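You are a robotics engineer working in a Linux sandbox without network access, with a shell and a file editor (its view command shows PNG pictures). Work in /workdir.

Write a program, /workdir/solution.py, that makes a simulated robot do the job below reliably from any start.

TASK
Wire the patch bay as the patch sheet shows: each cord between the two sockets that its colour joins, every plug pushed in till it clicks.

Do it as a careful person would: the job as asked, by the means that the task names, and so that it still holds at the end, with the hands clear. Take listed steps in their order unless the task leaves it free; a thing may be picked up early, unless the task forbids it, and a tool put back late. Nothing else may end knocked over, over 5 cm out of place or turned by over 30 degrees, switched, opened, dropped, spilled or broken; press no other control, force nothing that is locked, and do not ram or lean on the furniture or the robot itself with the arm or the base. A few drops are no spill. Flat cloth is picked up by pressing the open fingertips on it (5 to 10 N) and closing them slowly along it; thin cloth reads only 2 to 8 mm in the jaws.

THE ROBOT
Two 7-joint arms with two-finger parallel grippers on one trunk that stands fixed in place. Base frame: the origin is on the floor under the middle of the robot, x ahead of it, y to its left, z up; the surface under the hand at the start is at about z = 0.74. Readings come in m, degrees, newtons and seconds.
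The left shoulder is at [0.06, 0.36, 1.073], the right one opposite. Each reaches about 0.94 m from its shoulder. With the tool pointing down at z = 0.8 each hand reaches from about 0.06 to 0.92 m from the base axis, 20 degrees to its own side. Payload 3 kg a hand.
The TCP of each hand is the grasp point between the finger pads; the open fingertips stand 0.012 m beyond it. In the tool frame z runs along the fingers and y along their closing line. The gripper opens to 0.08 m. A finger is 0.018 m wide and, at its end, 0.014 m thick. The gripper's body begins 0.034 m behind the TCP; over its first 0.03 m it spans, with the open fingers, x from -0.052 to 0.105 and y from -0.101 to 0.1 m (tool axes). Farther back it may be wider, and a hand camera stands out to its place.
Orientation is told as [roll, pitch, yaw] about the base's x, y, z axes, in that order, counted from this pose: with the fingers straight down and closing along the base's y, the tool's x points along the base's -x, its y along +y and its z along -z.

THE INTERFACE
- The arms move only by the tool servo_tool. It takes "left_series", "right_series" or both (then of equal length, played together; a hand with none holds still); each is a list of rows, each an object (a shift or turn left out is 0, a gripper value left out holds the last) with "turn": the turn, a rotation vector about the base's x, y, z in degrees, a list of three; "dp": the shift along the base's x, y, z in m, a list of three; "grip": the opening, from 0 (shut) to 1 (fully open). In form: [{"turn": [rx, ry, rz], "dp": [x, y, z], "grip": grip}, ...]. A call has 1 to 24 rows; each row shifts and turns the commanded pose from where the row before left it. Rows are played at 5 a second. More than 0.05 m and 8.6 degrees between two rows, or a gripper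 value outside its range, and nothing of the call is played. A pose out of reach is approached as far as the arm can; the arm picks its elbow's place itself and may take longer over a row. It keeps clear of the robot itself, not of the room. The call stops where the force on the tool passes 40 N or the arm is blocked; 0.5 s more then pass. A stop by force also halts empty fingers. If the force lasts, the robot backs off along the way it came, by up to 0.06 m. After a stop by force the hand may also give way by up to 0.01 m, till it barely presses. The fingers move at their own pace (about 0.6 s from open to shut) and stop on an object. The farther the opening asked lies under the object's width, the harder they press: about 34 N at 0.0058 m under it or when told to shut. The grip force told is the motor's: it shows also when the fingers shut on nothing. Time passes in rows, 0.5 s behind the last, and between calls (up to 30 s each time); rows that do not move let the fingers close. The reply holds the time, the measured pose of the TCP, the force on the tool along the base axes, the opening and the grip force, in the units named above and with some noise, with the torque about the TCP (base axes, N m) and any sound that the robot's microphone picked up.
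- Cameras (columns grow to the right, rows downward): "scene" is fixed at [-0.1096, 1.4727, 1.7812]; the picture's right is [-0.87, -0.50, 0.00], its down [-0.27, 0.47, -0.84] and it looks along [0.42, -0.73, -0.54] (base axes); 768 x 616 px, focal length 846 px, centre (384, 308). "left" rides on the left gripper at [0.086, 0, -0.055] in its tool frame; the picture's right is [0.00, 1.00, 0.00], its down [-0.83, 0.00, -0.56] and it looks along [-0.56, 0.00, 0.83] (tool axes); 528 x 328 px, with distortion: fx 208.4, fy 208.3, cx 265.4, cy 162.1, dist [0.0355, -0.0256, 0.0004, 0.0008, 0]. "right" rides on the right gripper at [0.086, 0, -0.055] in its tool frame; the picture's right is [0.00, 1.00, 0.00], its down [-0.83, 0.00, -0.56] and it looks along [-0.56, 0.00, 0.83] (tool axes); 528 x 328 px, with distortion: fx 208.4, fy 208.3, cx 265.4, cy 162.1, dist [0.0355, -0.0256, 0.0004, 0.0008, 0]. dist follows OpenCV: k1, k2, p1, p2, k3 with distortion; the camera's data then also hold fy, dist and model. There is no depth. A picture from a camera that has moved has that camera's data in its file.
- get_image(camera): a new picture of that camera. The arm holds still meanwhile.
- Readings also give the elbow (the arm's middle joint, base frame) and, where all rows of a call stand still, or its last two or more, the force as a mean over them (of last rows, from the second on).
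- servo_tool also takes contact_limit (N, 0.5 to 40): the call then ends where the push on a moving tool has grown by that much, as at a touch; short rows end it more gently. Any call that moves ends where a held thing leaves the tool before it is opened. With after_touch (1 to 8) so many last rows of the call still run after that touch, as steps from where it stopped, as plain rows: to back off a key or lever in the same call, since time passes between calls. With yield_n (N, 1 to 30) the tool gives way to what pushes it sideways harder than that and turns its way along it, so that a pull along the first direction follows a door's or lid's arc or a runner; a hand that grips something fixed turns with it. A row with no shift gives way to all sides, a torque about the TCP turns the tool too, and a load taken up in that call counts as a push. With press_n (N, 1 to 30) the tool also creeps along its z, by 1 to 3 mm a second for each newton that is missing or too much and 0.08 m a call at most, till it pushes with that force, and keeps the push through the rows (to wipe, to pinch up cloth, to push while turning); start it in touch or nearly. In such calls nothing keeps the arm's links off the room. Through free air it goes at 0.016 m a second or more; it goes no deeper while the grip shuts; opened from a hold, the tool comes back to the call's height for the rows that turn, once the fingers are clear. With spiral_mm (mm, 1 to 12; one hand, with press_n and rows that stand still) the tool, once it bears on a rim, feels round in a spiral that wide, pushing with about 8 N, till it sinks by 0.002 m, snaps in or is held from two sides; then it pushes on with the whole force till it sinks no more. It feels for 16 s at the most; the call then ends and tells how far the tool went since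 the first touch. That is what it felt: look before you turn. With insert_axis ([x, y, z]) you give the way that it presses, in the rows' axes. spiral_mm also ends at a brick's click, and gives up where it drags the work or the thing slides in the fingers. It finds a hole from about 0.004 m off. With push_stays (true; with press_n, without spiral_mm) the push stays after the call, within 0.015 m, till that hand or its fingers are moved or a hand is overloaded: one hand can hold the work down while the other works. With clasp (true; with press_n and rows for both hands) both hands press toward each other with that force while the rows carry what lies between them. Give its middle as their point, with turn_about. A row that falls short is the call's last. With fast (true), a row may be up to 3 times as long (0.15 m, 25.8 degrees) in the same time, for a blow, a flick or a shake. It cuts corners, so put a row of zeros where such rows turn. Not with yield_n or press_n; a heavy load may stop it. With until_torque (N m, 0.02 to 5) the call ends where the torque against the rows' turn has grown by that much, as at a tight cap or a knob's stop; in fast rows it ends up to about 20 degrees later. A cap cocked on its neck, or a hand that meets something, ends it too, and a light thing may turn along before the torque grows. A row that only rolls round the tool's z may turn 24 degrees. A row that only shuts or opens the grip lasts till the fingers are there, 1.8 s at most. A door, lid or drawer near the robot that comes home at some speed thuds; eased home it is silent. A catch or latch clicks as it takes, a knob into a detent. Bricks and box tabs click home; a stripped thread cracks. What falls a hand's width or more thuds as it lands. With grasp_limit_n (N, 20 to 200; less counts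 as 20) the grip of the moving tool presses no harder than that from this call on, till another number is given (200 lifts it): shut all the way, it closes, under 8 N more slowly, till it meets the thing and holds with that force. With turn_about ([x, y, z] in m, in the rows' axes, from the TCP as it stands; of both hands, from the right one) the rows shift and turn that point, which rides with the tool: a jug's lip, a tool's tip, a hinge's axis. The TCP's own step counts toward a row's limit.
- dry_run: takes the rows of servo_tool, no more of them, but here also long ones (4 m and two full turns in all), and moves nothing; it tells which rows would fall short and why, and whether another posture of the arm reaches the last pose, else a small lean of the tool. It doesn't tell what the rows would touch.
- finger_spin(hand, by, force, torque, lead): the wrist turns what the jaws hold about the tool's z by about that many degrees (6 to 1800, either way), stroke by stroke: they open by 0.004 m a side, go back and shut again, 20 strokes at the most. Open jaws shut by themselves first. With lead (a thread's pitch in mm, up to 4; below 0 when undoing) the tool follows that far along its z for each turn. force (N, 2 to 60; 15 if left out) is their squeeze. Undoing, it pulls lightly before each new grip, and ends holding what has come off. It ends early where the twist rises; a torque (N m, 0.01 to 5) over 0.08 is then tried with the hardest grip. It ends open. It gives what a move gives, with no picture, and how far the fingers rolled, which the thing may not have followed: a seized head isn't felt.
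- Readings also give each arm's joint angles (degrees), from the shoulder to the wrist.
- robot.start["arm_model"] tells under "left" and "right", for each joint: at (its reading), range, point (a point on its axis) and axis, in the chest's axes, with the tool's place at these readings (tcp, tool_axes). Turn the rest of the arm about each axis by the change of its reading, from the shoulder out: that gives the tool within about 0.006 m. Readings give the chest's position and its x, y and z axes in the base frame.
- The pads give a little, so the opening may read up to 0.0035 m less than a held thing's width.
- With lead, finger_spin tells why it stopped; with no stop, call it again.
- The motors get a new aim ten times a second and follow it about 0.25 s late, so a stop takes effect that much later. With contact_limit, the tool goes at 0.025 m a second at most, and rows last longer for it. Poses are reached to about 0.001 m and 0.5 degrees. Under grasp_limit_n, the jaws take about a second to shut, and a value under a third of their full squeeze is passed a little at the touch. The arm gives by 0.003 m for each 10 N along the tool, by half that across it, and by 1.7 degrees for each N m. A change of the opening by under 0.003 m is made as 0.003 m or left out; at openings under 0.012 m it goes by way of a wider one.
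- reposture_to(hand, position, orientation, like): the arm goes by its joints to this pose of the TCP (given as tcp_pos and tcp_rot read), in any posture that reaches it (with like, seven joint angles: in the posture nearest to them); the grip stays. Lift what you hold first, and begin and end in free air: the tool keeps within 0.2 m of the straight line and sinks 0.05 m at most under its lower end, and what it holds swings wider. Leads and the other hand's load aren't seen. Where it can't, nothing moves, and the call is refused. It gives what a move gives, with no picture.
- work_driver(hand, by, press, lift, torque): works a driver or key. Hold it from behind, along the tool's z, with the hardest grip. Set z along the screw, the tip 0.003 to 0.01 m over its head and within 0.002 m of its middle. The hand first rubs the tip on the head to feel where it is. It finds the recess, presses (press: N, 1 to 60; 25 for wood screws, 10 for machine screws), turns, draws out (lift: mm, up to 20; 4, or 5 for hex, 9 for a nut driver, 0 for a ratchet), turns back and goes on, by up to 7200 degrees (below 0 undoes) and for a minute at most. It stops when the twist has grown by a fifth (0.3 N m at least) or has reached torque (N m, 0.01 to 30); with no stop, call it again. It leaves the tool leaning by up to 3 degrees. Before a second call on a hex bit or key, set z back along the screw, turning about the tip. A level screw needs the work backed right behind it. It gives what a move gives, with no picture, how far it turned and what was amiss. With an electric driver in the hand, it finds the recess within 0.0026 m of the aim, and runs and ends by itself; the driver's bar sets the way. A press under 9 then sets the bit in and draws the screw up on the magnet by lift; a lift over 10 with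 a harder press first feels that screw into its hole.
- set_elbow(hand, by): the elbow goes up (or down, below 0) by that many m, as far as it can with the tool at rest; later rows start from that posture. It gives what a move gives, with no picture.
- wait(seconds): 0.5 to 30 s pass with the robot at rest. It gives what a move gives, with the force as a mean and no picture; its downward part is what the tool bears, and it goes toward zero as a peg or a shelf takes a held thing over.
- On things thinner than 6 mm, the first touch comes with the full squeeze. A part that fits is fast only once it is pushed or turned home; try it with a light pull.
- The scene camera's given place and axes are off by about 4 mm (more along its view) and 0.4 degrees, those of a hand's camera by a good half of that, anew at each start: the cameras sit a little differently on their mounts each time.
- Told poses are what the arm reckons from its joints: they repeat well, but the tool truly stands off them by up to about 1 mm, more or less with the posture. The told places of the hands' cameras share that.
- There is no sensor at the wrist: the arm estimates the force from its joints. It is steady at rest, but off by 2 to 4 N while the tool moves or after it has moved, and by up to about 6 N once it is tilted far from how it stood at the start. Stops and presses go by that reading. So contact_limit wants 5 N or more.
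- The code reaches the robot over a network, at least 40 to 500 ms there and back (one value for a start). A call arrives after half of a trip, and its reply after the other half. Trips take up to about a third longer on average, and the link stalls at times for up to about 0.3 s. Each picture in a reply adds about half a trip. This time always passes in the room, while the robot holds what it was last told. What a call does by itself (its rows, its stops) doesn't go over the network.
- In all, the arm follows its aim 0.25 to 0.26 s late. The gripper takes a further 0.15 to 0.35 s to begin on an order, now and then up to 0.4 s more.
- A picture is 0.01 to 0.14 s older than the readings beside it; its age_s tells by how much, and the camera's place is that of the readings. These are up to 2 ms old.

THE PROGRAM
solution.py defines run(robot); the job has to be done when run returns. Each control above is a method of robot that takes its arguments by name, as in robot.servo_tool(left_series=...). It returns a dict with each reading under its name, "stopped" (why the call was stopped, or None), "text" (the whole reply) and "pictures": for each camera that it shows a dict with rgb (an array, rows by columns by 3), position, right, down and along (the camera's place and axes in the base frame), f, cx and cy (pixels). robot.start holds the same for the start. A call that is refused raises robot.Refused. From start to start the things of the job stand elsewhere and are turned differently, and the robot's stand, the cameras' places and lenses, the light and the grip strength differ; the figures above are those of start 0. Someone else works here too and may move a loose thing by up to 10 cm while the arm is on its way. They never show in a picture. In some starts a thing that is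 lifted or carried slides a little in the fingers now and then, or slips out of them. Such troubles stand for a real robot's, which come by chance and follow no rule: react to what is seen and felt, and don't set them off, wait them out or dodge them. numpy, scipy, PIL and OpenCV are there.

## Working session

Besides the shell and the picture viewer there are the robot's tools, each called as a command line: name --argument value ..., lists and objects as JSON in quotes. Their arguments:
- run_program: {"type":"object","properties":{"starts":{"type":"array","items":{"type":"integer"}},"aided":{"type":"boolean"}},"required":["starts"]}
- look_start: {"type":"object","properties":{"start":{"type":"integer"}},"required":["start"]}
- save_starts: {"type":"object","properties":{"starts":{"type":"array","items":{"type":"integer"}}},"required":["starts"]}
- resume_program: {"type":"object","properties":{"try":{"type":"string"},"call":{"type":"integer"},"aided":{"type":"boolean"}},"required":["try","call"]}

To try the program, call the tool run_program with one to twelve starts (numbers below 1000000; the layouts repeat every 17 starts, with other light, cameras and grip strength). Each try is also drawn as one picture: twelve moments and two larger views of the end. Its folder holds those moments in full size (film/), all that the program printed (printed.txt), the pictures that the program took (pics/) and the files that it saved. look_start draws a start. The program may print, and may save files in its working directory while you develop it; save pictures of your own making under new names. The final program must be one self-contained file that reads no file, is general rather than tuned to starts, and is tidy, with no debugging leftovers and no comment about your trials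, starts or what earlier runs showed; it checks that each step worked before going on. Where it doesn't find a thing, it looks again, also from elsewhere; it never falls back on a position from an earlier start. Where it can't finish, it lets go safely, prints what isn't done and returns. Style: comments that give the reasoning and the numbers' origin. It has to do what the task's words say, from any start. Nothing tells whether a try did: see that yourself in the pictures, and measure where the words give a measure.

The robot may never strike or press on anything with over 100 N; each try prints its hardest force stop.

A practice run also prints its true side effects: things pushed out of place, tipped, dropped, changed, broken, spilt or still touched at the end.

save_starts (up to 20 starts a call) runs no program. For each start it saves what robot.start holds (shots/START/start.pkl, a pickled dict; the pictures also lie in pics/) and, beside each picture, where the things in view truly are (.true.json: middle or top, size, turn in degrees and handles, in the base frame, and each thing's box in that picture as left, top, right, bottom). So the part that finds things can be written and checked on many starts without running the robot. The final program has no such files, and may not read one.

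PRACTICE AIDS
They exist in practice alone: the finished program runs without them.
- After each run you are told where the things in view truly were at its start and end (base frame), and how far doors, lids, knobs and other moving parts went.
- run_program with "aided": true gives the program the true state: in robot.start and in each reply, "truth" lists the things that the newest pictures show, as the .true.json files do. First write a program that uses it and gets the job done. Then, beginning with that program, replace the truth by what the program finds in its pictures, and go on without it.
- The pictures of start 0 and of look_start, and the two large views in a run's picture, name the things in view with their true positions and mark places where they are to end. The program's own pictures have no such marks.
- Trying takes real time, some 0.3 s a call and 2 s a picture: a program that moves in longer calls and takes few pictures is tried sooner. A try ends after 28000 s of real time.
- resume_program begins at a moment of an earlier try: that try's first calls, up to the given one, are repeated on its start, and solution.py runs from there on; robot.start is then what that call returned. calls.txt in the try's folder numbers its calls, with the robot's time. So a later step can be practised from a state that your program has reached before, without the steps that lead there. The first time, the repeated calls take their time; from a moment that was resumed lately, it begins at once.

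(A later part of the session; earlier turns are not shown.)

```bash
cd /workdir && cat src/80_job.py
```

```text
# ---------------------------------------------------------------------------
# The job
# ---------------------------------------------------------------------------
# A cord is springy, and with one end plugged in its other end would come to rest where no hand has room. So both
# plugs are taken first: one hand picks a plug up and lets the cord hang, and the other hand takes the hanging plug.

EYE_HEIGHT = 1.12             # of a camera that looks down on the cords, its fingers at the free height
HANG_OFFSET = 0.075           # how far the stiff cord holds its hanging plug out from under the hand
HELD_WIDTH = (0.0115, 0.0155)  # the jaws on a barrel: 0.014 less the pads' give
OVER_ARCHES = 1.07            # TCP height at which a held plug's tip clears the cords that are in
MOST_STEPS = 70               # the job takes 24 if all goes well


class Job:
    def __init__(self, robot):
        self.rig = Rig(robot)
        self.bay = self.sheet = self.wiring = None
        self.seated = {}          # socket: colour
        self.colour = None        # of the cord in work
        self.goals = {}           # hand: its socket for that cord, the hand that plugs in first coming first
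        self.slants = {}          # hand: {slant at which it can reach its socket: cost}
        self.holds = {}           # hand: its plug, in the tool frame
        self.doubted = set()      # hands whose plug did not go in, and has to be taken anew
        self.ways_out = {}        # hand: poses that lead back into free air
        self.last_seen = {}       # colour: where to look first for its loose plugs
        self.failed = []          # grasps that did not work
        self.hangings = 0         # in a row, without a catch

    # -- Looking --------------------------------------------------------------

    def survey(self):
        """Find the bay, calibrate the cameras on it, read the sheet and see where the cords lie."""
        rig = self.rig
        sides = {hand: [rig.look_from(hand, [0.56, 0.42 * s, EYE_HEIGHT], 30)] for hand, s in SIDE.items()}
        for hand, s in SIDE.items():
            sides[hand].append(rig.look_from(hand, [0.56, 0.18 * s, EYE_HEIGHT], 20))
        views = [view for pair in sides.values() for view in pair]
        readings = []
        for attempt, (hand, s) in itertools.product(range(3), SIDE.items()):
            rough = find_bay(views)
            x, y = rough.origin[:2] if rough else (0.65, 0.1 * s * attempt)
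            rig.park(OTHER[hand])
            x -= 0.04 * attempt
            views.append(rig.look_from(hand, [x - 0.03, y + 0.14 * s, 1.09], 0, yaw=-70 * s))
            views.append(rig.look_from(hand, [x - 0.04, y + 0.02 * s, 1.09], 15, yaw=-20 * s))
            if len(readings) < 2:
                readings.append(rig.look_from(hand, [x - 0.06, y + 0.04 * s * attempt, 1.16], -20))
            if hand == "right" and rough and (fit := fit_bay(rough, views)):
                self.bay, rig.mounts = fit
                break
        else:
            raise Setback("the patch bay was not found")
        self.read_wiring(readings)
        for pair in sides.values():
            for view in pair:
                add_evidence(view, self.bay, self.sheet)
            self.take_stock(pair)

    def read_wiring(self, views):
        """Two pictures have to agree on the wiring."""
        found = []
        shifts = iter([(0, 0.12), (0, -0.12), (-0.08, 0), (0.05, 0.05), (-0.08, 0.25), (-0.08, -0.25)])
        while True:
            if views:
                view = views.pop()
                view.remount(self.rig.mounts[view.hand])
            elif shift := next(shifts, None):
                camera = np.r_[self.bay.origin[:2] + shift - [0.06, 0], 1.16]
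                view = self.rig.look_from(self.clear_for(camera), camera, -25)
            else:
                raise Setback("the patch sheet could not be read")
            if reading := read_sheet(view):
                if reading[1] in found:
                    self.sheet, self.wiring = reading
                    return
                found.append(reading[1])

    def clear_for(self, point, hand=None):
        """The hand for work at a point; the other one gets out of its way."""
        hand = hand or ("left" if point[1] > 0 else "right")
        self.rig.park(OTHER[hand])
        return hand

    def bare_room(self):
        return Room(self.bay, self.sheet, self.seated)

    def take_stock(self, views):
        """The loose plugs and the cords that the views show."""
        loose = []
        for colour in self.wiring:
            if free_ends := 2 - list(self.seated.values()).count(colour):
                plugs = self.loose_plugs(views, colour)[:free_ends]
                if plugs:
                    self.last_seen[colour] = np.mean([p.middle for p in plugs if p.score > plugs[0].score - 0.3], 0)
                loose += plugs
        return Room(self.bay, self.sheet, self.seated, loose, trace_cords(*views[:2]))

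    def loose_plugs(self, views, colour):
        return [plug for plug in find_plugs(views, colour) if all(
            np.linalg.norm(plug.middle - self.bay.socket(s) - SHOULDER * UP) > 0.015 for s in self.seated)]

    def look_at(self, point):
        """Two pictures from above, 0.16 m apart and askew, so that cords along x and along y both get a depth."""
        hand = self.clear_for(point)
        views = []
        for dx, dy in ((-0.08, -0.065), (0.01, 0.065)):
            camera = np.array([np.clip(point[0], 0.44, 0.64) + dx, point[1] + dy * SIDE[hand], EYE_HEIGHT])
            # The camera looks 34 degrees ahead of the fingers; the point should show a little over the middle.
            ahead = np.degrees(np.arctan2(point[0] - camera[0], EYE_HEIGHT - TABLE))
            views.append(self.rig.look_from(hand, camera, np.clip(26 - ahead, 0, 30)))
            add_evidence(views[-1], self.bay, self.sheet)
        return views

    def locate(self, colour):
        """(room, loose plugs of that colour): first where they were last seen, then all over the table."""
        x, y, _ = self.bay.origin
        search = [(x - 0.1, y + 0.1), (x - 0.1, y - 0.1), (0.5, 0.4), (0.5, -0.4), (0.7, 0.45), (0.7, -0.45),
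                  (0.38, 0.1), (0.38, -0.1), (x + 0.08, y)]
        places = ([self.last_seen[colour]] if colour in self.last_seen else []) + [np.array(p) for p in search]
        for place in places:
            for _ in range(2):
                room = self.take_stock(self.look_at(place))
                plugs = [p for p in room.loose if p.colour == colour]
                if any(p.score > 0.55 for p in plugs):
                    return room, [p for p in plugs if p.score > 0.55]
                if not plugs:
                    break
                place = plugs[0].middle + [0.03, 0.02, 0]     # a doubtful match: look again, a little from the side
        raise Setback(f"no loose {colour} plug was found")

    def glance(self, hand):
        view = self.rig.picture(hand)
        add_evidence(view, self.bay, self.sheet)
        return view

    def examine(self):
        """Look at the seated plugs from the front, and strike off those that have come out."""
        popped, unseen, empty = self.rig.heard("pop"), set(self.seated), set()
        for half in (range(COLUMNS // 2), range(COLUMNS // 2, COLUMNS)):
            for ahead, aside in ((0.22, 0.06), (0.22, -0.06), (0.14, 0.12), (0.14, -0.12)):
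                if sockets := [s for s in unseen if s[1] in half]:
                    y = np.mean([self.bay.socket(s)[1] for s in sockets]) + aside
                    hand = self.clear_for(None, "right" if half[0] else "left")
                    view = self.rig.look_from(hand, [self.bay.origin[0] - ahead, y, 1.25 - ahead], -10, yaw=-150 * aside)
                    add_evidence(view, self.bay, self.sheet)
                    unseen -= {s for s in sockets if plug_shows(view, self.seated[s], self.bay.socket(s))}
                    empty |= {s for s in sockets if find_socket(view, self.bay.socket(s), 0.003) is not None}
        note("examine", popped, list(unseen), list(empty))
        # Cords may hide a plug; one that has clicked does not come out without a sound.
        for socket in unseen if popped else unseen & empty:
            print(f"The {self.seated.pop(socket)} plug has come out again.")

    # -- Taking hold ----------------------------------------------------------

    def pick(self):
        """Take one of the cord's plugs off the table, after a last look from close by."""
        rig, colour = self.rig, self.colour
        room, plugs = self.locate(colour)
        grasps = [g for plug in plugs for hand, arm in rig.arms.items() for g in plan_grasps(room, hand, arm, plug)]
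        for grasp in grasps:      # a hold that doesn't suit has to be changed, and what has failed once may fail again
            grasp.cost += 0.5 * self.slants[grasp.hand].get(grasp.slant, 12)
            grasp.cost += sum(2 + 4 * (abs(grasp.slant - failed.slant) < 20) for failed in self.failed
                              if np.linalg.norm(grasp.plug.middle - failed.plug.middle) < 0.015)
        if not (grasp := cheapest(grasps)):
            raise Setback(f"there is no room to take a {colour} plug")
        note("pick", colour, [p.score for p in plugs], grasp.plug.middle, grasp.hand, grasp.pose[3:], grasp.slant, grasp.opening, grasp.cost)
        hand = self.clear_for(None, grasp.hand)
        self.failed.append(grasp)
        rig.travel(hand, shifted(grasp.pose, STAND_OFF * grasp.out), opening=grasp.opening, step=0.035)
        plug = refine([self.glance(hand)], grasp.plug, 0.003, 0.08, level=True)       # one picture can't tell the height
        note("close", plug.score, (plug.middle - grasp.plug.middle) * 1e3, angle_between(plug.pin, grasp.plug.pin))
        if plug.score < 0.45:
            raise Setback(f"the {colour} plug is no longer where it was")
        plug.middle = plug.at(FIT_SHORT)
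        grasp = cheapest(g for g in plan_grasps(room, hand, rig.arms[hand], plug)
                         if g.slant == grasp.slant and rig.miss(hand, shifted(g.pose, STAND_OFF * g.out)) < 0.035)
        if not grasp:
            raise Setback(f"there is no room to take the {colour} plug")
        self.ways_out = {hand: [shifted(grasp.pose, 0.03 * grasp.out + 0.03 * UP)]}
        rig.move(hand, shifted(grasp.pose, 0.02 * grasp.out), within=0.0012, step=0.015, opening=grasp.opening)
        stopped = rig.servo(hand, grasp.pose, step=0.003, contact_limit=TOUCH)
        if stopped: note("down", rig.pose(hand) - grasp.pose)
        if rig.miss(hand, grasp.pose) > 0.003:
            raise Setback(f"the fingers met something on their way to the {colour} plug")
        held = in_hand(rig.pose(hand), plug)
        self.grip(hand, Plug(colour, held.middle * [1, 0, 1], held.pin * [1, 0, 1]))      # closing centres and lines it up
        self.carry({hand: self.ways_out.pop(hand)}, step=0.012)
        self.failed.pop()

    def grip(self, hand, held):
        self.rig.set_opening(hand, 0)
        note("grip", self.rig.width(hand))
        peek(self.rig, hand, "taken", held)
        if not self.has_plug(hand):
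            raise Setback(f"the {hand} hand missed the {held.colour} plug")
        self.holds[hand] = held
        self.doubted.discard(hand)

    def has_plug(self, hand):
        return HELD_WIDTH[0] < self.rig.width(hand) < HELD_WIDTH[1]

    def carry(self, ways, step=0.03, within=0.01, **options):
        self.rig.go(ways, step=step, within=within, **options)
        self.check_holds()

    def check_holds(self):
        for hand, held in self.holds.items():
            self.last_seen[held.colour] = self.rig.pose(hand)[:3]
            if not self.has_plug(hand):
                raise Setback(f"the {held.colour} plug slipped out of the {hand} hand")

    def station(self, taker):
        """The spot on the table over which a hand takes a hanging plug: clear of the bay by that hand's bulk."""
        x, y, _ = self.bay.origin
        return np.array([x - (0.2 if self.goals[taker][0] == BACK else 0.15), y / 2 + 0.03 * SIDE[OTHER[taker]], TABLE])

    def hang(self, hand):
        """Lift the whole cord, pass in front of the bay and let its free plug hang still over the station."""
        here, held = self.rig.pose(hand), self.holds[hand]
        slant = slant_of(held)
        yaw = leaning(hand, held, 90 if slant > 0 else 110 if self.goals[hand][0] == BACK else 35)
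        yaw += 45 * (self.hangings % 3) * np.sign(-78 * SIDE[hand] - yaw)     # shows the cord's bends from another side
        # With the held plug nearly level its cord droops in a plain arc; over an upright one it would loop.
        angles = np.array([yaw, 80 * np.sign(slant) - slant, 0])
        over = (self.station(OTHER[hand]) - HANG_OFFSET * np.sign(slant) * turn(UP, yaw)[:, 0])[:2]
        # The tip hangs 0.38 to 0.42 m below the hand. Set down, it stops swinging; lifted slowly, it stays still.
        high, down, up = (np.r_[over, TABLE + height, angles] for height in (0.46, 0.37, 0.43))
        way = [np.r_[here[:2], max(here[2], 0.95), here[3], (here[4] + high[4]) / 2, 0],
               np.r_[(here[0] + 2 * high[0]) / 3, here[1], high[2], (here[3] + yaw) / 2, high[4:]], high]
        lift = 0.0008 if self.hangings else 0.0025
        self.hangings += 1
        self.carry({hand: way}, within=0.02)
        self.carry({hand: [down]}, step=0.015)
        self.carry({hand: [up]}, step=lift)

    def find_hanging(self, hand):
        """(hanging plug, its cord), from two places at the side. A second picture from each tells if it is still."""
        spot, pictures = self.station(hand) + 0.07 * UP, []
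        for inward in (55, 110)[::-1 if self.goals[hand][0] == BACK else 1]:
            angles = np.array([-SIDE[hand] * inward, -25, 0])
            pose = np.r_[spot + 0.02 * UP - tool_axes(angles) @ (0.23 * CAMERA_ALONG + CAMERA_AT), angles]
            self.rig.move(hand, pose, within=0.02, opening=FULL_OPENING)
            pictures.append([self.glance(hand), self.glance(hand)])
        found = []
        for views in zip(*pictures):
            plugs = [find_hanging_white(views, spot)] if self.colour == "white" else self.loose_plugs(views, self.colour)
            note("hanging", [((p.middle - spot) * 1e3, p.pin, p.score) for p in plugs])
            found += [p for p in plugs if p.score > 0.45 and np.linalg.norm(p.middle - spot) < 0.12][:1]
        if len(found) < 2 or np.linalg.norm(found[0].middle - found[1].middle) > 0.0035:
            raise Setback(f"the {self.colour} plug was not seen hanging still")
        plug = Plug(self.colour, (found[0].middle + found[1].middle) / 2, found[0].pin + found[1].pin)
        return plug, follow_cord(views, plug)

    def take_hanging(self):
        """The free hand takes the other end of the cord."""
        rig, (carrier,) = self.rig, self.holds
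        hand = OTHER[self.clear_for(None, carrier)]
        self.hang(carrier)
        plug, cord = self.find_hanging(hand)
        grasp = plan_hanging_grasp(self.bare_room(), hand, rig.arms[hand], plug, cord, self.goals[hand][0], self.slants[hand])
        if not grasp:
            raise Setback(f"the {self.colour} cord hangs in the hand's way")
        note("take", hand, grasp.pose[3:], slant_of(grasp.held), grasp.gap, grasp.cost)
        # The hand turns about where its camera can't meet the cord.
        aside = np.r_[self.station(hand) + [-0.02, 0.2 * SIDE[hand], 0.13], grasp.pose[3], grasp.pose[4] / 2, 0]
        rig.move(hand, np.r_[aside[:3], rig.pose(hand)[3:]], aside, within=0.02)
        rig.move(hand, *rig.swerve(hand, grasp.start), step=0.035)
        self.ways_out = {hand: [grasp.start, aside]}
        rig.move(hand, grasp.pose, step=0.01, within=0.001)
        peek(rig, hand, "round", in_hand(rig.pose(hand), plug))
        self.grip(hand, grasp.held)
        self.ways_out, self.hangings = {}, 0

    def side_by_side(self, height):
        """The hands that hold the cord go in front of the bay, 0.25 m apart."""
        x, y, _ = self.bay.origin
        self.carry({hand: self.rig.swerve(hand, np.r_[x - 0.19, y / 2 + 0.125 * SIDE[hand], height, self.bearing(hand)])
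                    for hand in self.holds}, step=0.025, within=0.02)

    def bearing(self, hand):
        """Turned much as at its socket, and leaning just a little."""
        held = self.holds[hand]
        return np.array([leaning(hand, held, 110 if self.goals[hand][0] == BACK else 0), -20 * np.sign(slant_of(held)), 0])

    def let_go(self, hand):
        """Stand the held plug on the table in front of the bay, and open."""
        rig = self.rig
        if not any(socket in self.seated for socket in self.goals.values()):
            self.side_by_side(0.93)
        pose = rig.pose(hand)
        pose[0] = min(pose[0], self.bay.origin[0] - 0.16)
        tip = tool_axes(pose[3:]) @ self.holds[hand].at(TIP)
        rig.servo(hand, pose, np.r_[pose[:2], TABLE + max(-tip[2], 0.045) + 0.008, pose[3:]], step=0.015)
        self.hangings = 0
        self.release(hand, FULL_OPENING / 2)

    def release(self, hand, opening):
        """Open, back off along the fingers and on to the leaning side, clear of the cords before the hand rights itself."""
        rig = self.rig
        self.holds.pop(hand, None)
        self.ways_out = {}
        rig.set_opening(hand, opening)
        back = shifted(rig.pose(hand), -0.05 * tool_axes(rig.pose(hand)[3:])[:, 2])
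        lean = lean_of(back)
        rig.servo(hand, back, shifted(back, 0.07 * unit([min(lean[0], 0), lean[1], 0]) + 0.05 * UP), step=0.015)
        rig.park(hand)

    # -- Plugging in ----------------------------------------------------------

    def plan(self, hand, held):
        """How a hand gets a plug, held so, into its socket; None if it can't."""
        socket = self.goals[hand]
        room = Room(self.bay, self.sheet, {s: colour for s, colour in self.seated.items() if s != socket})
        return plan_insertion(room, hand, self.rig.arms[hand], held, socket)

    def plug_in_first(self, insertion):
        """Both hands bring the cord over the arches of those that are in, and down on either side of them. The other
        hand keeps in front and to its own side, near enough for the 0.37 m of cord to stay slack."""
        hand, other = insertion.hand, OTHER[insertion.hand]
        way = [np.r_[insertion.way_in[:2], OVER_ARCHES, insertion.pose[3], self.bearing(hand)[1:]], insertion.way_in,
               shifted(insertion.pose, HOVER * UP)]
        escort = [np.r_[pose[:2] + [-0.19, 0.11 * SIDE[other]], z, self.bearing(other)]
                  for pose, z in zip(way, (OVER_ARCHES, 1.01, 0.96))]
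        self.side_by_side(OVER_ARCHES)
        for leg, step in enumerate((0.03, 0.025, 0.015)):
            self.ways_out = {hand: way[:leg][::-1], other: escort[:leg][::-1]} if leg else {}
            self.carry({hand: [way[leg]], other: [escort[leg]]}, step=step)
        self.insert(insertion)

    def plug_in_second(self, insertion):
        hand = insertion.hand
        self.carry({hand: self.rig.swerve(hand, insertion.way_in)}, step=0.02)
        self.ways_out = {hand: [insertion.way_in]}
        self.carry({hand: [shifted(insertion.pose, HOVER * UP)]}, step=0.015)
        self.insert(insertion)

    def insert(self, insertion):
        """From over the socket: find it, push the plug home and let go. A plug that is held askew would bind, so it is
        taken anew if it was not quite where it should be, or if the first push fails."""
        hand = insertion.hand
        note("plan", self.colour, insertion.socket, hand, insertion.pose[3], slant_of(self.holds[hand]), insertion.regrip, insertion.cost)
        self.doubted.add(hand)
        peek(self.rig, hand, "hover", self.holds[hand])
        self.rig.heard("snap")
        askew = self.find_hole(insertion)
        for force, anew in ((26, askew or insertion.regrip), (30, True), (30, False)):
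            if anew:
                self.take_again(insertion)
            self.press(hand, force)
            if self.rig.heard("snap"):
                self.seated[insertion.socket] = self.colour
                return self.release(hand, OPENINGS[1])
        raise Setback(f"the {self.colour} plug did not click")

    def find_hole(self, insertion):
        """Feel for the hole till the pin is well in; True if that took a search. The jaws centre a plug, so it is least
        sure along the lean. The spiral finds a hole from 0.004 m off."""
        rig, hand, seated = self.rig, insertion.hand, insertion.pose
        rim = seated[2] + PIN_LENGTH                  # the hand's height with the tip on the rim; more if felt so
        for offset in (0, 0.007, -0.007, 0.014, -0.014, 0.001):
            aim = shifted(seated, offset * lean_of(seated))
            way = [np.r_[rig.pose(hand)[:2], rim + 0.008, aim[3:]], np.r_[aim[:2], rim + 0.008, aim[3:]]]
            self.carry({hand: way}, step=0.008, within=0.0007)
            rig.servo(hand, shifted(aim, DETENT * UP), step=0.003, contact_limit=TOUCH)
            note("peck", offset, rig.pose(hand)[2] - seated[2], rig.reading[hand + "_wrist_force"])
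            rim = max(rim, rig.pose(hand)[2])
            if rig.pose(hand)[2] < rim - 0.012:
                return offset != 0
            self.press(hand, 9)
            if rig.pose(hand)[2] < rim - 0.011:
                return True
        raise Setback(f"the {self.colour} plug did not find its socket")

    def take_again(self, insertion):
        """With the pin in its socket: loosen the fingers, so that the plug stands true, and take it anew."""
        rig, hand = self.rig, insertion.hand
        held = self.holds.pop(hand)
        middle = rig.pose(hand)[:3] + tool_axes(rig.pose(hand)[3:]) @ held.middle
        mouth, held = self.bay.socket(insertion.socket), ideal_hold(self.colour, STEEP_SLANT)
        short = np.clip(middle[2] - mouth[2] - SHOULDER, DETENT - 0.004, DETENT + 0.002)
        rig.set_opening(hand, OPENINGS[1])
        rig.servo(hand, holding(held, mouth + (SHOULDER + short) * UP, insertion.pose[3]), step=0.01)
        self.grip(hand, held)
        self.doubted.add(hand)

    def press(self, hand, force):
        before = self.rig.pose(hand)
        reply = self.rig.call("servo_tool", **{hand + "_series": [{}] * 2}, press_n=force, spiral_mm=6, insert_axis=[0, 0, -1])
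        note("press", force, reply["stopped"], self.rig.pose(hand) - before, reply.get("heard"))
        self.check_holds()

    def unplug(self, hand):
        """Pull a plug out again, to start over with its cord. The hand comes from above: with no cord of its own to push
        the arches aside, its camera would slip under them and hook them."""
        held = ideal_hold(self.colour, STEEP_SLANT)
        if not (insertion := self.plan(self.clear_for(None, hand), held)):
            raise Setback(f"there is no room to pull the {self.colour} plug out again")
        back = shifted(insertion.pose, -0.07 * tool_axes(insertion.pose[3:])[:, 2])
        self.rig.travel(hand, shifted(back, 0.08 * UP), opening=OPENINGS[1], step=0.035)
        self.ways_out = {hand: [back, shifted(back, 0.08 * UP)]}
        self.rig.move(hand, back, insertion.pose, step=0.01, within=0.001)
        self.grip(hand, held)
        self.ways_out = {}
        del self.seated[insertion.socket]
        self.carry({hand: [shifted(insertion.pose, HOVER * UP)]}, step=0.003)
        self.rig.heard("pop")
        self.carry({hand: self.rig.swerve(hand, np.r_[insertion.pose[:2], OVER_ARCHES, self.bearing(hand)])}, step=0.02)

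    # -- The whole job --------------------------------------------------------

    def undone(self):
        """The cords that are not wired yet, in working order."""
        return [cord for cord in working_order(self.wiring) if not all(socket in self.seated for socket in cord[1:])]

    def turn_to(self, colour, first, second):
        lead = "left" if first[1] < COLUMNS / 2 else "right"          # it leans out over its own end of the bay
        self.colour, self.goals = colour, {lead: first, OTHER[lead]: second}
        self.slants = {hand: {slant: plan.cost for slant in GOOD_SLANTS if (plan := self.plan(hand, ideal_hold(colour, slant)))}
                       for hand in SIDE}

    def advance(self):
        """One step towards wiring the cord in work."""
        plugged = [hand for hand, socket in self.goals.items() if socket in self.seated]
        plans = {hand: hand not in self.doubted and self.plan(hand, self.holds[hand]) for hand in self.goals if hand in self.holds}
        unfit = [hand for hand, plan in plans.items() if not plan]
        if not plans:
            return self.unplug(*plugged) if plugged else self.pick()
        if len(plans) + len(plugged) == 1:
            return self.take_hanging() if self.hangings < 4 else self.let_go(*plans)
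        if unfit:
            return self.let_go(unfit[0])
        return (self.plug_in_second if plugged else self.plug_in_first)(next(iter(plans.values())))

    def recover(self):
        """Back into free air, the empty hands out of the way."""
        rig, ways, self.ways_out = self.rig, self.ways_out, {}
        self.holds = {hand: held for hand, held in self.holds.items() if self.has_plug(hand)}
        for hand, way in ways.items():
            pose = rig.pose(hand)
            way.insert(0, np.r_[pose[:2], np.clip(way[0][2], pose[2], pose[2] + HOVER), pose[3:]])
            if hand not in self.holds:
                rig.set_opening(hand, max(rig.width(hand), OPENINGS[0]))
        if ways:
            rig.play(ways, step=0.012)
        for hand in SIDE.keys() - self.holds.keys():
            rig.park(hand)

    def wire(self):
        for _ in range(MOST_STEPS):
            try:
                if not self.holds:
                    scene(self.rig)
                    if "pop" in self.rig.sounds or not self.undone():
                        self.examine()
                    if not self.undone():
                        return
                    self.turn_to(*self.undone()[0])
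                    if not all(self.slants.values()):
                        return
                self.advance()
            except Setback as setback:
                print(f"Trying again: {setback}.")
                self.recover()

    def finish(self):
        for hand in list(self.holds):
            try:
                self.let_go(hand)
            except Setback:
                self.release(hand, FULL_OPENING)
        for hand in SIDE:
            self.rig.park(hand)


def run(robot):
    job = Job(robot)
    try:
        job.survey()
        job.wire()
    except Setback as setback:
        print(f"No cord is wired: {setback}.")
    job.finish()
    if job.wiring:
        left = ", ".join(colour for colour, _, _ in job.undone())
        print(f"Not wired: {left}." if left else "All cords are wired.")
```

```bash
cd /workdir && cat src/20_view.py src/30_bay.py src/35_sheet.py dev/wrap.py dev/build.sh dev/n.sh
```

```text
# ---------------------------------------------------------------------------
# Pictures
# ---------------------------------------------------------------------------

class View:
    """One picture of a hand camera, with its lens, its place and the hand's pose."""

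    def __init__(self, picture, hand, reading, mount):
        self.hand = hand
        self.rgb = np.asarray(picture["rgb"], np.float32)
        self.focal = np.array([picture["f"], picture.get("fy", picture["f"])])
        self.centre = np.array([picture["cx"], picture["cy"]])
        self.dist = np.array(picture.get("dist", np.zeros(5)), float)
        u, _, vt = np.linalg.svd(np.array([picture[k] for k in ("right", "down", "along")], float))
        self.told = np.array(picture["position"], float), u @ vt
        self.tcp, self.tool = tool_pose(reading, hand)
        self.opening = reading[hand + "_gripper_width"]
        self.remount(mount)
        self.free = self._unhidden()

    def remount(self, mount):
        """Correct the told camera pose by a shift (m) and a turn (rad) in the camera's axes."""
        place, axes = self.told
        self.place = place + mount[:3] @ axes
        self.axes = Rotation.from_rotvec(mount[3:]).as_matrix() @ axes

    def project(self, points):
        """Pixels of base-frame points; points behind or far beside the lens land off the picture."""
        p = (np.asarray(points) - self.place) @ self.axes.T
        depth = np.maximum(p[..., 2], 1e-4)
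        x, y = p[..., 0] / depth, p[..., 1] / depth
        r2 = np.minimum(x * x + y * y, 2.6)       # the polynomial folds back past the corners
        k1, k2, p1, p2, k3 = self.dist
        gain = 1 + r2 * (k1 + r2 * (k2 + r2 * k3))
        bent = np.stack([x * gain + 2 * p1 * x * y + p2 * (r2 + 2 * x * x),
                         y * gain + p1 * (r2 + 2 * y * y) + 2 * p2 * x * y], -1)
        return np.clip(bent * self.focal + self.centre, -3000, 3000)

    def rays(self, pixels):
        lens = np.array([[self.focal[0], 0, self.centre[0]], [0, self.focal[1], self.centre[1]], [0, 0, 1]])
        pixels = np.asarray(pixels, float)
        flat = cv2.undistortPoints(pixels.reshape(-1, 1, 2), lens, self.dist)[:, 0]
        return unit(np.c_[flat, np.ones(len(flat))] @ self.axes).reshape(*pixels.shape[:-1], 3)

    def at_height(self, pixels, z):
        rays = self.rays(pixels)
        return self.place + rays * ((z - self.place[2]) / np.minimum(rays[..., 2:], -1e-3))

    def on_plane(self, frame, axis, level=0.0):
        """For every pixel: where it looks at the plane on which a frame's coordinate `axis` is `level`, in that frame."""
        rows, columns = self.free.shape
        rays = self.rays(grid(np.arange(columns), np.arange(rows)).swapaxes(0, 1)) @ frame.axes
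        eye = frame.local(self.place)
        reach = (level - eye[axis]) / (rays[..., axis] + 1e-12)
        return eye + rays * np.where(reach > 0, reach, 1e3)[..., None]

    def look_up(self, image, points):
        """Values of a picture-sized array at base-frame points, 0 off the picture."""
        return sample(image, self.project(points))

    def _unhidden(self):
        """1 where the hand's own fingers and palm do not cover the picture."""
        mask = np.ones(self.rgb.shape[:2], np.uint8)
        for sign in (1, -1):
            for near, far in zip(FINGER_SECTIONS, FINGER_SECTIONS[1:]):
                corners = [(x, sign * (self.opening / 2 + y), z) for z, half, inner, outer in (near, far)
                           for x in (-half, half) for y in (inner, outer)]
                pixels = self.project(self.tcp + np.array(corners) @ self.tool.T)
                cv2.fillConvexPoly(mask, cv2.convexHull(np.round(pixels).astype(np.int32)), 0)
        mask[-8:] = 0
        return cv2.erode(mask, np.ones((5, 5), np.uint8)).astype(np.float32)


def sample(image, pixels):
    flat = pixels.reshape(-1, 2).astype(np.float32)
    padded = np.pad(flat, ((0, -len(flat) % 512), (0, 0))).reshape(-1, 512, 2)    # remap wants a 2-D map
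    values = cv2.remap(image, padded, None, cv2.INTER_LINEAR).reshape(-1, *image.shape[2:])
    return values[:len(flat)].reshape(*pixels.shape[:-1], *image.shape[2:])


# A finger's cross-sections from tip to root: z, half width, inner and outer y beyond half the opening.
FINGER_SECTIONS = [(0.012, 0.009, 0.0, 0.0145), (-0.007, 0.009, 0.0, 0.015),
                   (-0.009, 0.009, 0.007, 0.016), (-0.026, 0.0105, 0.012, 0.027),
                   (-0.045, 0.0105, 0.012, 0.027)]


# ---------------------------------------------------------------------------
# The patch bay, and the cameras' mounts
# ---------------------------------------------------------------------------

BACK, FRONT = 0, 1            # rows; a socket is (row, column), column 0 at the robot's left
COLUMNS = 8
PITCH, ROW_GAP = 0.043, 0.056                 # socket spacing, measured in pictures like all sizes here
BAY_HALF = np.array([0.066, 0.185])           # half depth and half length of the case
BAY_TOP = TABLE + 0.048
LABEL_BAND = (0.044, 0.060)                   # distance of the cream label strips from the middle line
SOCKETS = list(itertools.product((BACK, FRONT), range(COLUMNS)))


class Frame:
    """A level frame: x points away from the robot, y to its left."""

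    def __init__(self, x, y, z, yaw):
        self.origin, self.yaw, self.axes = np.array([x, y, z]), yaw, turn(UP, yaw)

    def world(self, local):
        return self.origin + np.asarray(local, float) @ self.axes.T

    def local(self, points):
        return (np.asarray(points, float) - self.origin) @ self.axes


class Bay(Frame):
    """The origin is the middle of the top face."""

    def socket(self, socket):
        row, column = socket
        return self.world([(0.5 - row) * ROW_GAP, ((COLUMNS - 1) / 2 - column) * PITCH, 0])


def from_above(view, image, xs, ys, z):
    return view.look_up(image, grid(xs, ys, [z])[:, :, 0])


def find_bay(views):
    """Rough pose: a black case with two cream strips, matched in the pictures as seen from above."""
    step = 0.002
    xs, ys = np.arange(0.35, 0.95, step), np.arange(-0.45, 0.45, step)
    total, weight = 0, 1e-6
    for view in views:
        grey = view.rgb.mean(2)
        seen = from_above(view, view.free, xs, ys, BAY_TOP)
        table = np.median(grey[view.free > 0])
        total += seen * np.clip(from_above(view, grey, xs, ys, BAY_TOP) / table - 0.75, -0.25, 0.25) * 4
        weight += seen
    light = (total / np.maximum(weight, 1)).astype(np.float32)
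    best = (0, None)
    patch = grid(np.arange(-90, 91) * step, np.arange(-110, 111) * step, [0])[:, :, 0]
    for yaw in np.arange(-35, 35.1, 1.0):
        x, y = np.abs(patch @ turn(UP, yaw)).transpose(2, 0, 1)[:2]
        strips = (x > LABEL_BAND[0]) & (x < LABEL_BAND[1]) & (y < COLUMNS * PITCH / 2)
        case = (x < BAY_HALF[0]) & (y < BAY_HALF[1])
        rim = (x < BAY_HALF[0]) & (y < BAY_HALF[1] + 0.03) & ~case
        template = (strips * 2.0 - case + rim).astype(np.float32)
        score = cv2.filter2D(light, -1, template / np.abs(template).sum(), borderType=cv2.BORDER_CONSTANT)
        i, j = np.unravel_index(score.argmax(), score.shape)
        best = max(best, (score[i, j], Bay(xs[i], ys[j], BAY_TOP, yaw)), key=lambda b: b[0])
    return best[1] if best[0] > 0.4 else None


def find_socket(view, near, reach):
    """Pixel of the empty socket (a bright ring round a dark hole) within `reach` of a point, or None."""
    step, half = 0.0004, 28
    if (view.place - near)[2] < 0.45 * np.linalg.norm(view.place - near):
        return None                                               # too flat a view to centre a ring in
    span = np.arange(-half - round(reach / step), half + round(reach / step) + 1) * step
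    xs, ys = near[0] + span, near[1] + span
    if from_above(view, view.free, xs[::6], ys[::6], near[2]).mean() < 0.97:
        return None
    grey = from_above(view, view.rgb.mean(2), xs, ys, near[2])
    dark = np.percentile(grey, 35)
    # The metal shines on one side only; clipping keeps that from pulling the centre.
    ring = np.clip((grey - dark) / (0.9 * dark + 5), -0.3, 1).astype(np.float32)
    radius = np.linalg.norm(grid(*[np.arange(-half, half + 1) * step] * 2), axis=2)
    template = cv2.GaussianBlur(((radius < 0.0076) - 1.3 * (radius < 0.0033)).astype(np.float32), (0, 0), 2)
    score = cv2.matchTemplate(ring, template, cv2.TM_CCOEFF_NORMED)
    i, j = np.unravel_index(score.argmax(), score.shape)
    if score[i, j] < 0.7 or min(i, j) == 0 or max(i, j) == len(score) - 1:
        return None
    di, dj = [(a - c) / (2 * (a - 2 * b + c)) for a, b, c in (score[i - 1:i + 2, j], score[i, j - 1:j + 2])]
    return view.project([xs[half + i] + di * step, ys[half + j] + dj * step, near[2]])


PAD_MIDDLE = np.array([-0.0021, 0.046, 0.003])   # what the centroid of an open pad's outline stands for


def find_pads(view):
    """[(base-frame point, pixel)] of the open hand's black pads, where they stand against a light ground."""
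    grey = cv2.GaussianBlur(view.rgb.mean(2), (0, 0), 0.7)
    found = []
    for sign in (1, -1):
        point = view.tcp + view.tool @ (PAD_MIDDLE * [1, sign, 1])
        u, v = np.round(view.project(point)).astype(int)
        patch = grey[v - 42:v + 43, u - 36:u + 37]
        pad = np.percentile(patch[32:53, 29:44], 75)
        labels, _ = ndimage.label(ndimage.binary_opening(patch < 1.5 * pad, iterations=2))
        blob = labels == labels[42, 36]
        if 1450 < blob.sum() < 2150 and not (blob[[0, -1]].any() or blob[:, [0, -1]].any()):
            found.append((point, np.array(ndimage.center_of_mass(blob))[::-1] + [u - 36, v - 42]))
    return found


def fit_bay(bay, views):
    """Fit the bay and both cameras' mounts to the sockets and pads seen. Returns (bay, mounts) or None."""
    pads = [find_pads(view) for view in views]
    start = np.r_[bay.origin, bay.yaw, np.zeros(12)]
    # The cameras sit about 2 mm (more along the view) and 0.25 degrees off their told poses.
    prior = np.r_[1, 1, 0.001, 100, np.tile([0.002, 0.002, 0.004, 0.004, 0.004, 0.004], 2)]

    def unpack(x):
        mounts = {"left": x[4:10], "right": x[10:]}
        for view in views:
            view.remount(mounts[view.hand])
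        return Bay(*x[:4]), mounts

    def misfit(x):
        trial, _ = unpack(x)
        errors = [(x - start) / prior]
        for view, sockets, marks in zip(views, seen, pads):
            pairs = [(trial.socket(s), pixel) for s, pixel in sockets] + marks
            if pairs:
                points, pixels = map(np.array, zip(*pairs))
                errors.append((view.project(points) - pixels).ravel() / 0.8)
        return np.concatenate(errors)

    x = start
    for reach in (0.009, 0.004):
        bay, _ = unpack(x)
        seen = [[(s, pixel) for s in SOCKETS if (pixel := find_socket(view, bay.socket(s), reach)) is not None]
                for view in views]
        x = optimize.least_squares(misfit, x, x_scale=np.minimum(prior, 1), loss="soft_l1").x
    # Both end columns have to be seen, or the fit could sit a whole column off.
    columns = {s[1] for sockets in seen for s, _ in sockets}
    if len(columns) < COLUMNS or sum(map(len, seen)) < 24:
        return None
    fit_bay.debug = seen, pads, misfit(x)[16:]
    return unpack(x)


# ---------------------------------------------------------------------------
# Colours, and the patch sheet
# ---------------------------------------------------------------------------

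# Hue, its tolerance (degrees) and saturation of the cords, once the picture is balanced to grey.
HUES = {"red": (2, 9, 0.62), "orange": (22, 10, 0.74), "yellow": (48, 13, 0.74),
        "green": (131, 35, 0.5), "blue": (224, 30, 0.59)}
COLOURS = [*HUES, "white"]


def balanced(view):
    """The picture divided by the table's grey: table, wall and case are all near neutral."""
    seen = view.rgb[view.free > 0][::7]
    return view.rgb / np.median(seen[seen.mean(1) > 0.5 * np.percentile(seen.mean(1), 80)], 0)


def colour_shares(rgb):
    """{colour: how much of each pixel it covers, 0 to 1} for a balanced picture; "grey" is the lack of any hue."""
    hue = cv2.cvtColor(cv2.GaussianBlur(rgb, (0, 0), 0.7), cv2.COLOR_RGB2HSV)[..., 0]
    value = rgb.max(2)
    saturation = (value - rgb.min(2)) / np.maximum(value, 0.2 + 0.5 * value)     # damps the grain in the dark
    shares = {"grey": np.clip(3 - saturation / 0.08, 0, 1)}
    for colour, (middle, width, full) in HUES.items():
        off = np.abs((hue - middle + 180) % 360 - 180)
        shares[colour] = np.clip(3.5 - 3 * off / width, 0, 1) * np.clip((saturation / full - 0.2) / 0.6, 0, 1)
    return shares


PANEL_HALF = (0.195, 0.112)                   # the sheet's dark panel: half width, half height
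DOT_PITCH, DOT_GAP = 0.048, 0.12              # the dots on it that stand for the sockets
SHEET_HALF_WIDTH, SHEET_SPAN = 0.21, (-0.14, 0.17)    # the whole sheet, from the panel's middle
SHEET_HEIGHT, SHEET_LEAN = TABLE + 0.122, 30


class Sheet(Frame):
    """The origin is the panel's middle; z runs up the leaning face and x into it."""

    def __init__(self, x, y, z, yaw, lean):
        super().__init__(x, y, z, yaw)
        self.axes = self.axes @ turn([0, 1, 0], lean)

    def dot(self, socket):
        row, column = socket
        return self.world([0, ((COLUMNS - 1) / 2 - column) * DOT_PITCH, (0.5 - row) * DOT_GAP])


def dark_quadrilaterals(view):
    """Corner pixels (upper left, upper right, lower left, lower right) of large dark shapes."""
    grey = balanced(view).mean(2)
    for level in (0.75, 0.65, 0.85):
        dark = ((grey < level) & (view.free > 0)).astype(np.uint8)
        for outline in cv2.findContours(dark, cv2.RETR_LIST, cv2.CHAIN_APPROX_SIMPLE)[0]:
            hull = cv2.convexHull(outline)
            corners = cv2.approxPolyDP(hull, 0.02 * cv2.arcLength(hull, True), True)[:, 0]
            if len(corners) == 4 and cv2.contourArea(corners) > 5000:
                rays = view.rays(corners)
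                top_first = np.argsort(-rays[:, 2] / np.abs(rays[:, 0]))
                order = [i for pair in top_first.reshape(2, 2) for i in sorted(pair, key=lambda i: -rays[i, 1])]
                yield corners[order]


def read_dots(view, sheet):
    """{colour: its two sockets}, or None unless every dot is clearly a colour or an empty ring."""
    rgb = balanced(view)
    shares = colour_shares(rgb)
    grey = rgb.mean(2)
    paper = np.median(view.look_up(grey, sheet.world([(0, y, -PANEL_HALF[1] - 0.01) for y in (-0.1, 0, 0.1)])))
    disc = grid([0], [-0.002, 0, 0.002], [-0.002, 0, 0.002]).reshape(-1, 3) @ sheet.axes.T
    wiring = {}
    for socket in SOCKETS:
        points = sheet.dot(socket) + disc
        if view.look_up(view.free, points).min() < 1:
            return None
        colour = max(HUES, key=lambda c: view.look_up(shares[c], points).mean())
        if view.look_up(shares[colour], points).mean() < 0.5:
            # A white dot is filled, an unused socket's ring has a black middle.
            colour = "white" if view.look_up(grey, points).min() > 0.7 * paper else None
        if colour:
            wiring.setdefault(colour, []).append(socket)
    return wiring if len(wiring) > 1 and all(len(ends) == 2 for ends in wiring.values()) else None


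def read_sheet(view):
    """(sheet, wiring) from one picture, or None."""
    model = np.array([(0, y * PANEL_HALF[0], z * PANEL_HALF[1]) for z in (1, -1) for y in (1, -1)])
    for corners in dark_quadrilaterals(view):
        def misfit(x):
            errors = (view.project(Sheet(*x).world(model)) - corners).ravel()
            return np.r_[errors, (x[2] - SHEET_HEIGHT) / 0.003, x[4] - SHEET_LEAN]

        fit = optimize.least_squares(misfit, [*view.at_height(corners.mean(0), SHEET_HEIGHT), 0, SHEET_LEAN],
                                     x_scale=[0.01, 0.01, 0.01, 1, 1])
        if np.abs(fit.fun).max() < 2.5 and (wiring := read_dots(view, Sheet(*fit.x))):
            return Sheet(*fit.x), wiring
    return None


# ---- development wrapper (not part of the final program) ----
import pickle as _pk, time as _time, traceback as _tb
np.set_printoptions(precision=4, suppress=True, linewidth=250)
_LOG = []; _R = [None]
def _fmt(x):
    if isinstance(x, (float, np.floating)): return '%.3g' % x
    if isinstance(x, np.ndarray): return '[' + ' '.join('%.4f' % v if abs(v) < 1 else '%.1f' % v for v in x.ravel()) + ']'
    if isinstance(x, (list, tuple)): return '(' + ', '.join(map(_fmt, x)) + ')'
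    return str(x)
def note(*a):
    _R[0].out.write('#%d t%.0f ' % (len(_LOG), _R[0].t) + ' '.join(map(_fmt, a)) + '\n'); _R[0].out.flush()
def tag(rig, hand, tag, held):
    rig.robot.tag(tag, held); r = rig.robot.last
    if 'truth' in r:
        tcp, T = tool_pose(rig.reading, hand); mine = tcp + T @ held.at(0.008); A = np.c_[held.pin, [0, 1, 0], np.cross([0, 1, 0], held.pin)]
        for t in r['truth']:
            if t['name'] == held.colour + ' cord plug' and np.linalg.norm(mine - t['centre']) < .025:
                note('  true', tag, np.round((t['centre'] - mine) @ T @ A * 1e3, 1), t.get('tilt'), round(angle_between(T @ held.pin, -UP)))
def truth(rig, colour, spot):
    for t in rig.robot.last.get('truth', []):
        if t['name'] == colour + ' cord plug' and np.linalg.norm(spot - t['centre']) < .15: note('  is', np.array(t['centre']) - spot, t.get('tilt'))
def peek(rig, hand, name, held):
    rig.picture(hand); tag(rig, hand, name, held)
    if name == 'hover': scene(rig)
def scene(rig): rig.robot.get_image(camera="scene")
_LIMIT = 12; _N = [0]
class _Abort(Exception): pass
class _Rec:
    def __init__(s, robot):
        s.robot, s.start, s.Refused, s.t = robot, robot.start, robot.Refused, 0
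        s.out = open('notes.txt', 'w'); s.f = open('log.pkl', 'wb'); _pk.dump(('start', {}, dict(robot.start)), s.f)
    def tag(s, tag, held): _pk.dump(('tag', dict(tag=tag, colour=held.colour, middle=held.middle, pin=held.pin), {}), s.f); s.f.flush()
    def __getattr__(s, name):
        def call(**k):
            r = s.last = getattr(s.robot, name)(**k); _LOG.append(name); s.t = r.get('time', s.t)
            if s.t > 1700: raise _Abort()
            d = dict(r); d.pop('text', None) if name != 'dry_run' else None
            d['pictures'] = {c: dict(p, rgb=cv2.imencode('.png', p['rgb'])[1]) for c, p in r.get('pictures', {}).items()}
            _pk.dump((name, k, d), s.f); s.f.flush()
            if name == 'servo_tool' and (r['stopped'] or r.get('heard')) and 'press_n' not in k: note('  stop/sound', r['stopped'], r.get('heard'))
            return r
        return call
_run = run; _print = print
def print(*a):
    note('PRINT', *a); _N[0] += str(a[0]).startswith('Trying')
    if not str(a[0]).startswith('Trying'): _print(*a)
    if _N[0] > _LIMIT: raise _Abort()
def run(robot):
    _R[0] = _Rec(robot); t = _time.time()
    try: _run(_R[0])
    except _Abort: _print('aborted')
    except Exception: note(_tb.format_exc()); raise
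    finally: note('real %.0f s' % (_time.time() - t))
#!/bin/bash
cd /workdir; cat src/*.py dev/wrap.py > solution.py; python -c "import ast;ast.parse(open('solution.py').read())"; wc -l solution.py
#!/bin/bash
# n.sh run [from] [count]: condensed notes
grep -v "stop/sound.*force on the tool changed" /workdir/runs/$1*/notes.txt | sed -E 's/stopped in row [0-9]+ \((left|right) hand\): //; s/the force on the tool changed by as much as was asked; the commanded pose now lies on the row.s line, as far along as the tool got/TOUCH/; s/it sank and bears again, or is held from two sides; the commanded pose is now the measured one/SANK/; s/; the commanded pose is now the measured one//; s/(0\.[0-9]{3})[0-9]/\1/g; s/ -?0\.000/ 0/g; s/\b0\.([0-9])/.\1/g; s/true-mine mm //' | awk -v a=${2:-0} '{n=substr($1,2)+0; if (n>=a) print}' | grep -vE "${4:-XXXX}" | head -${3:-60} | cut -c1-230
```

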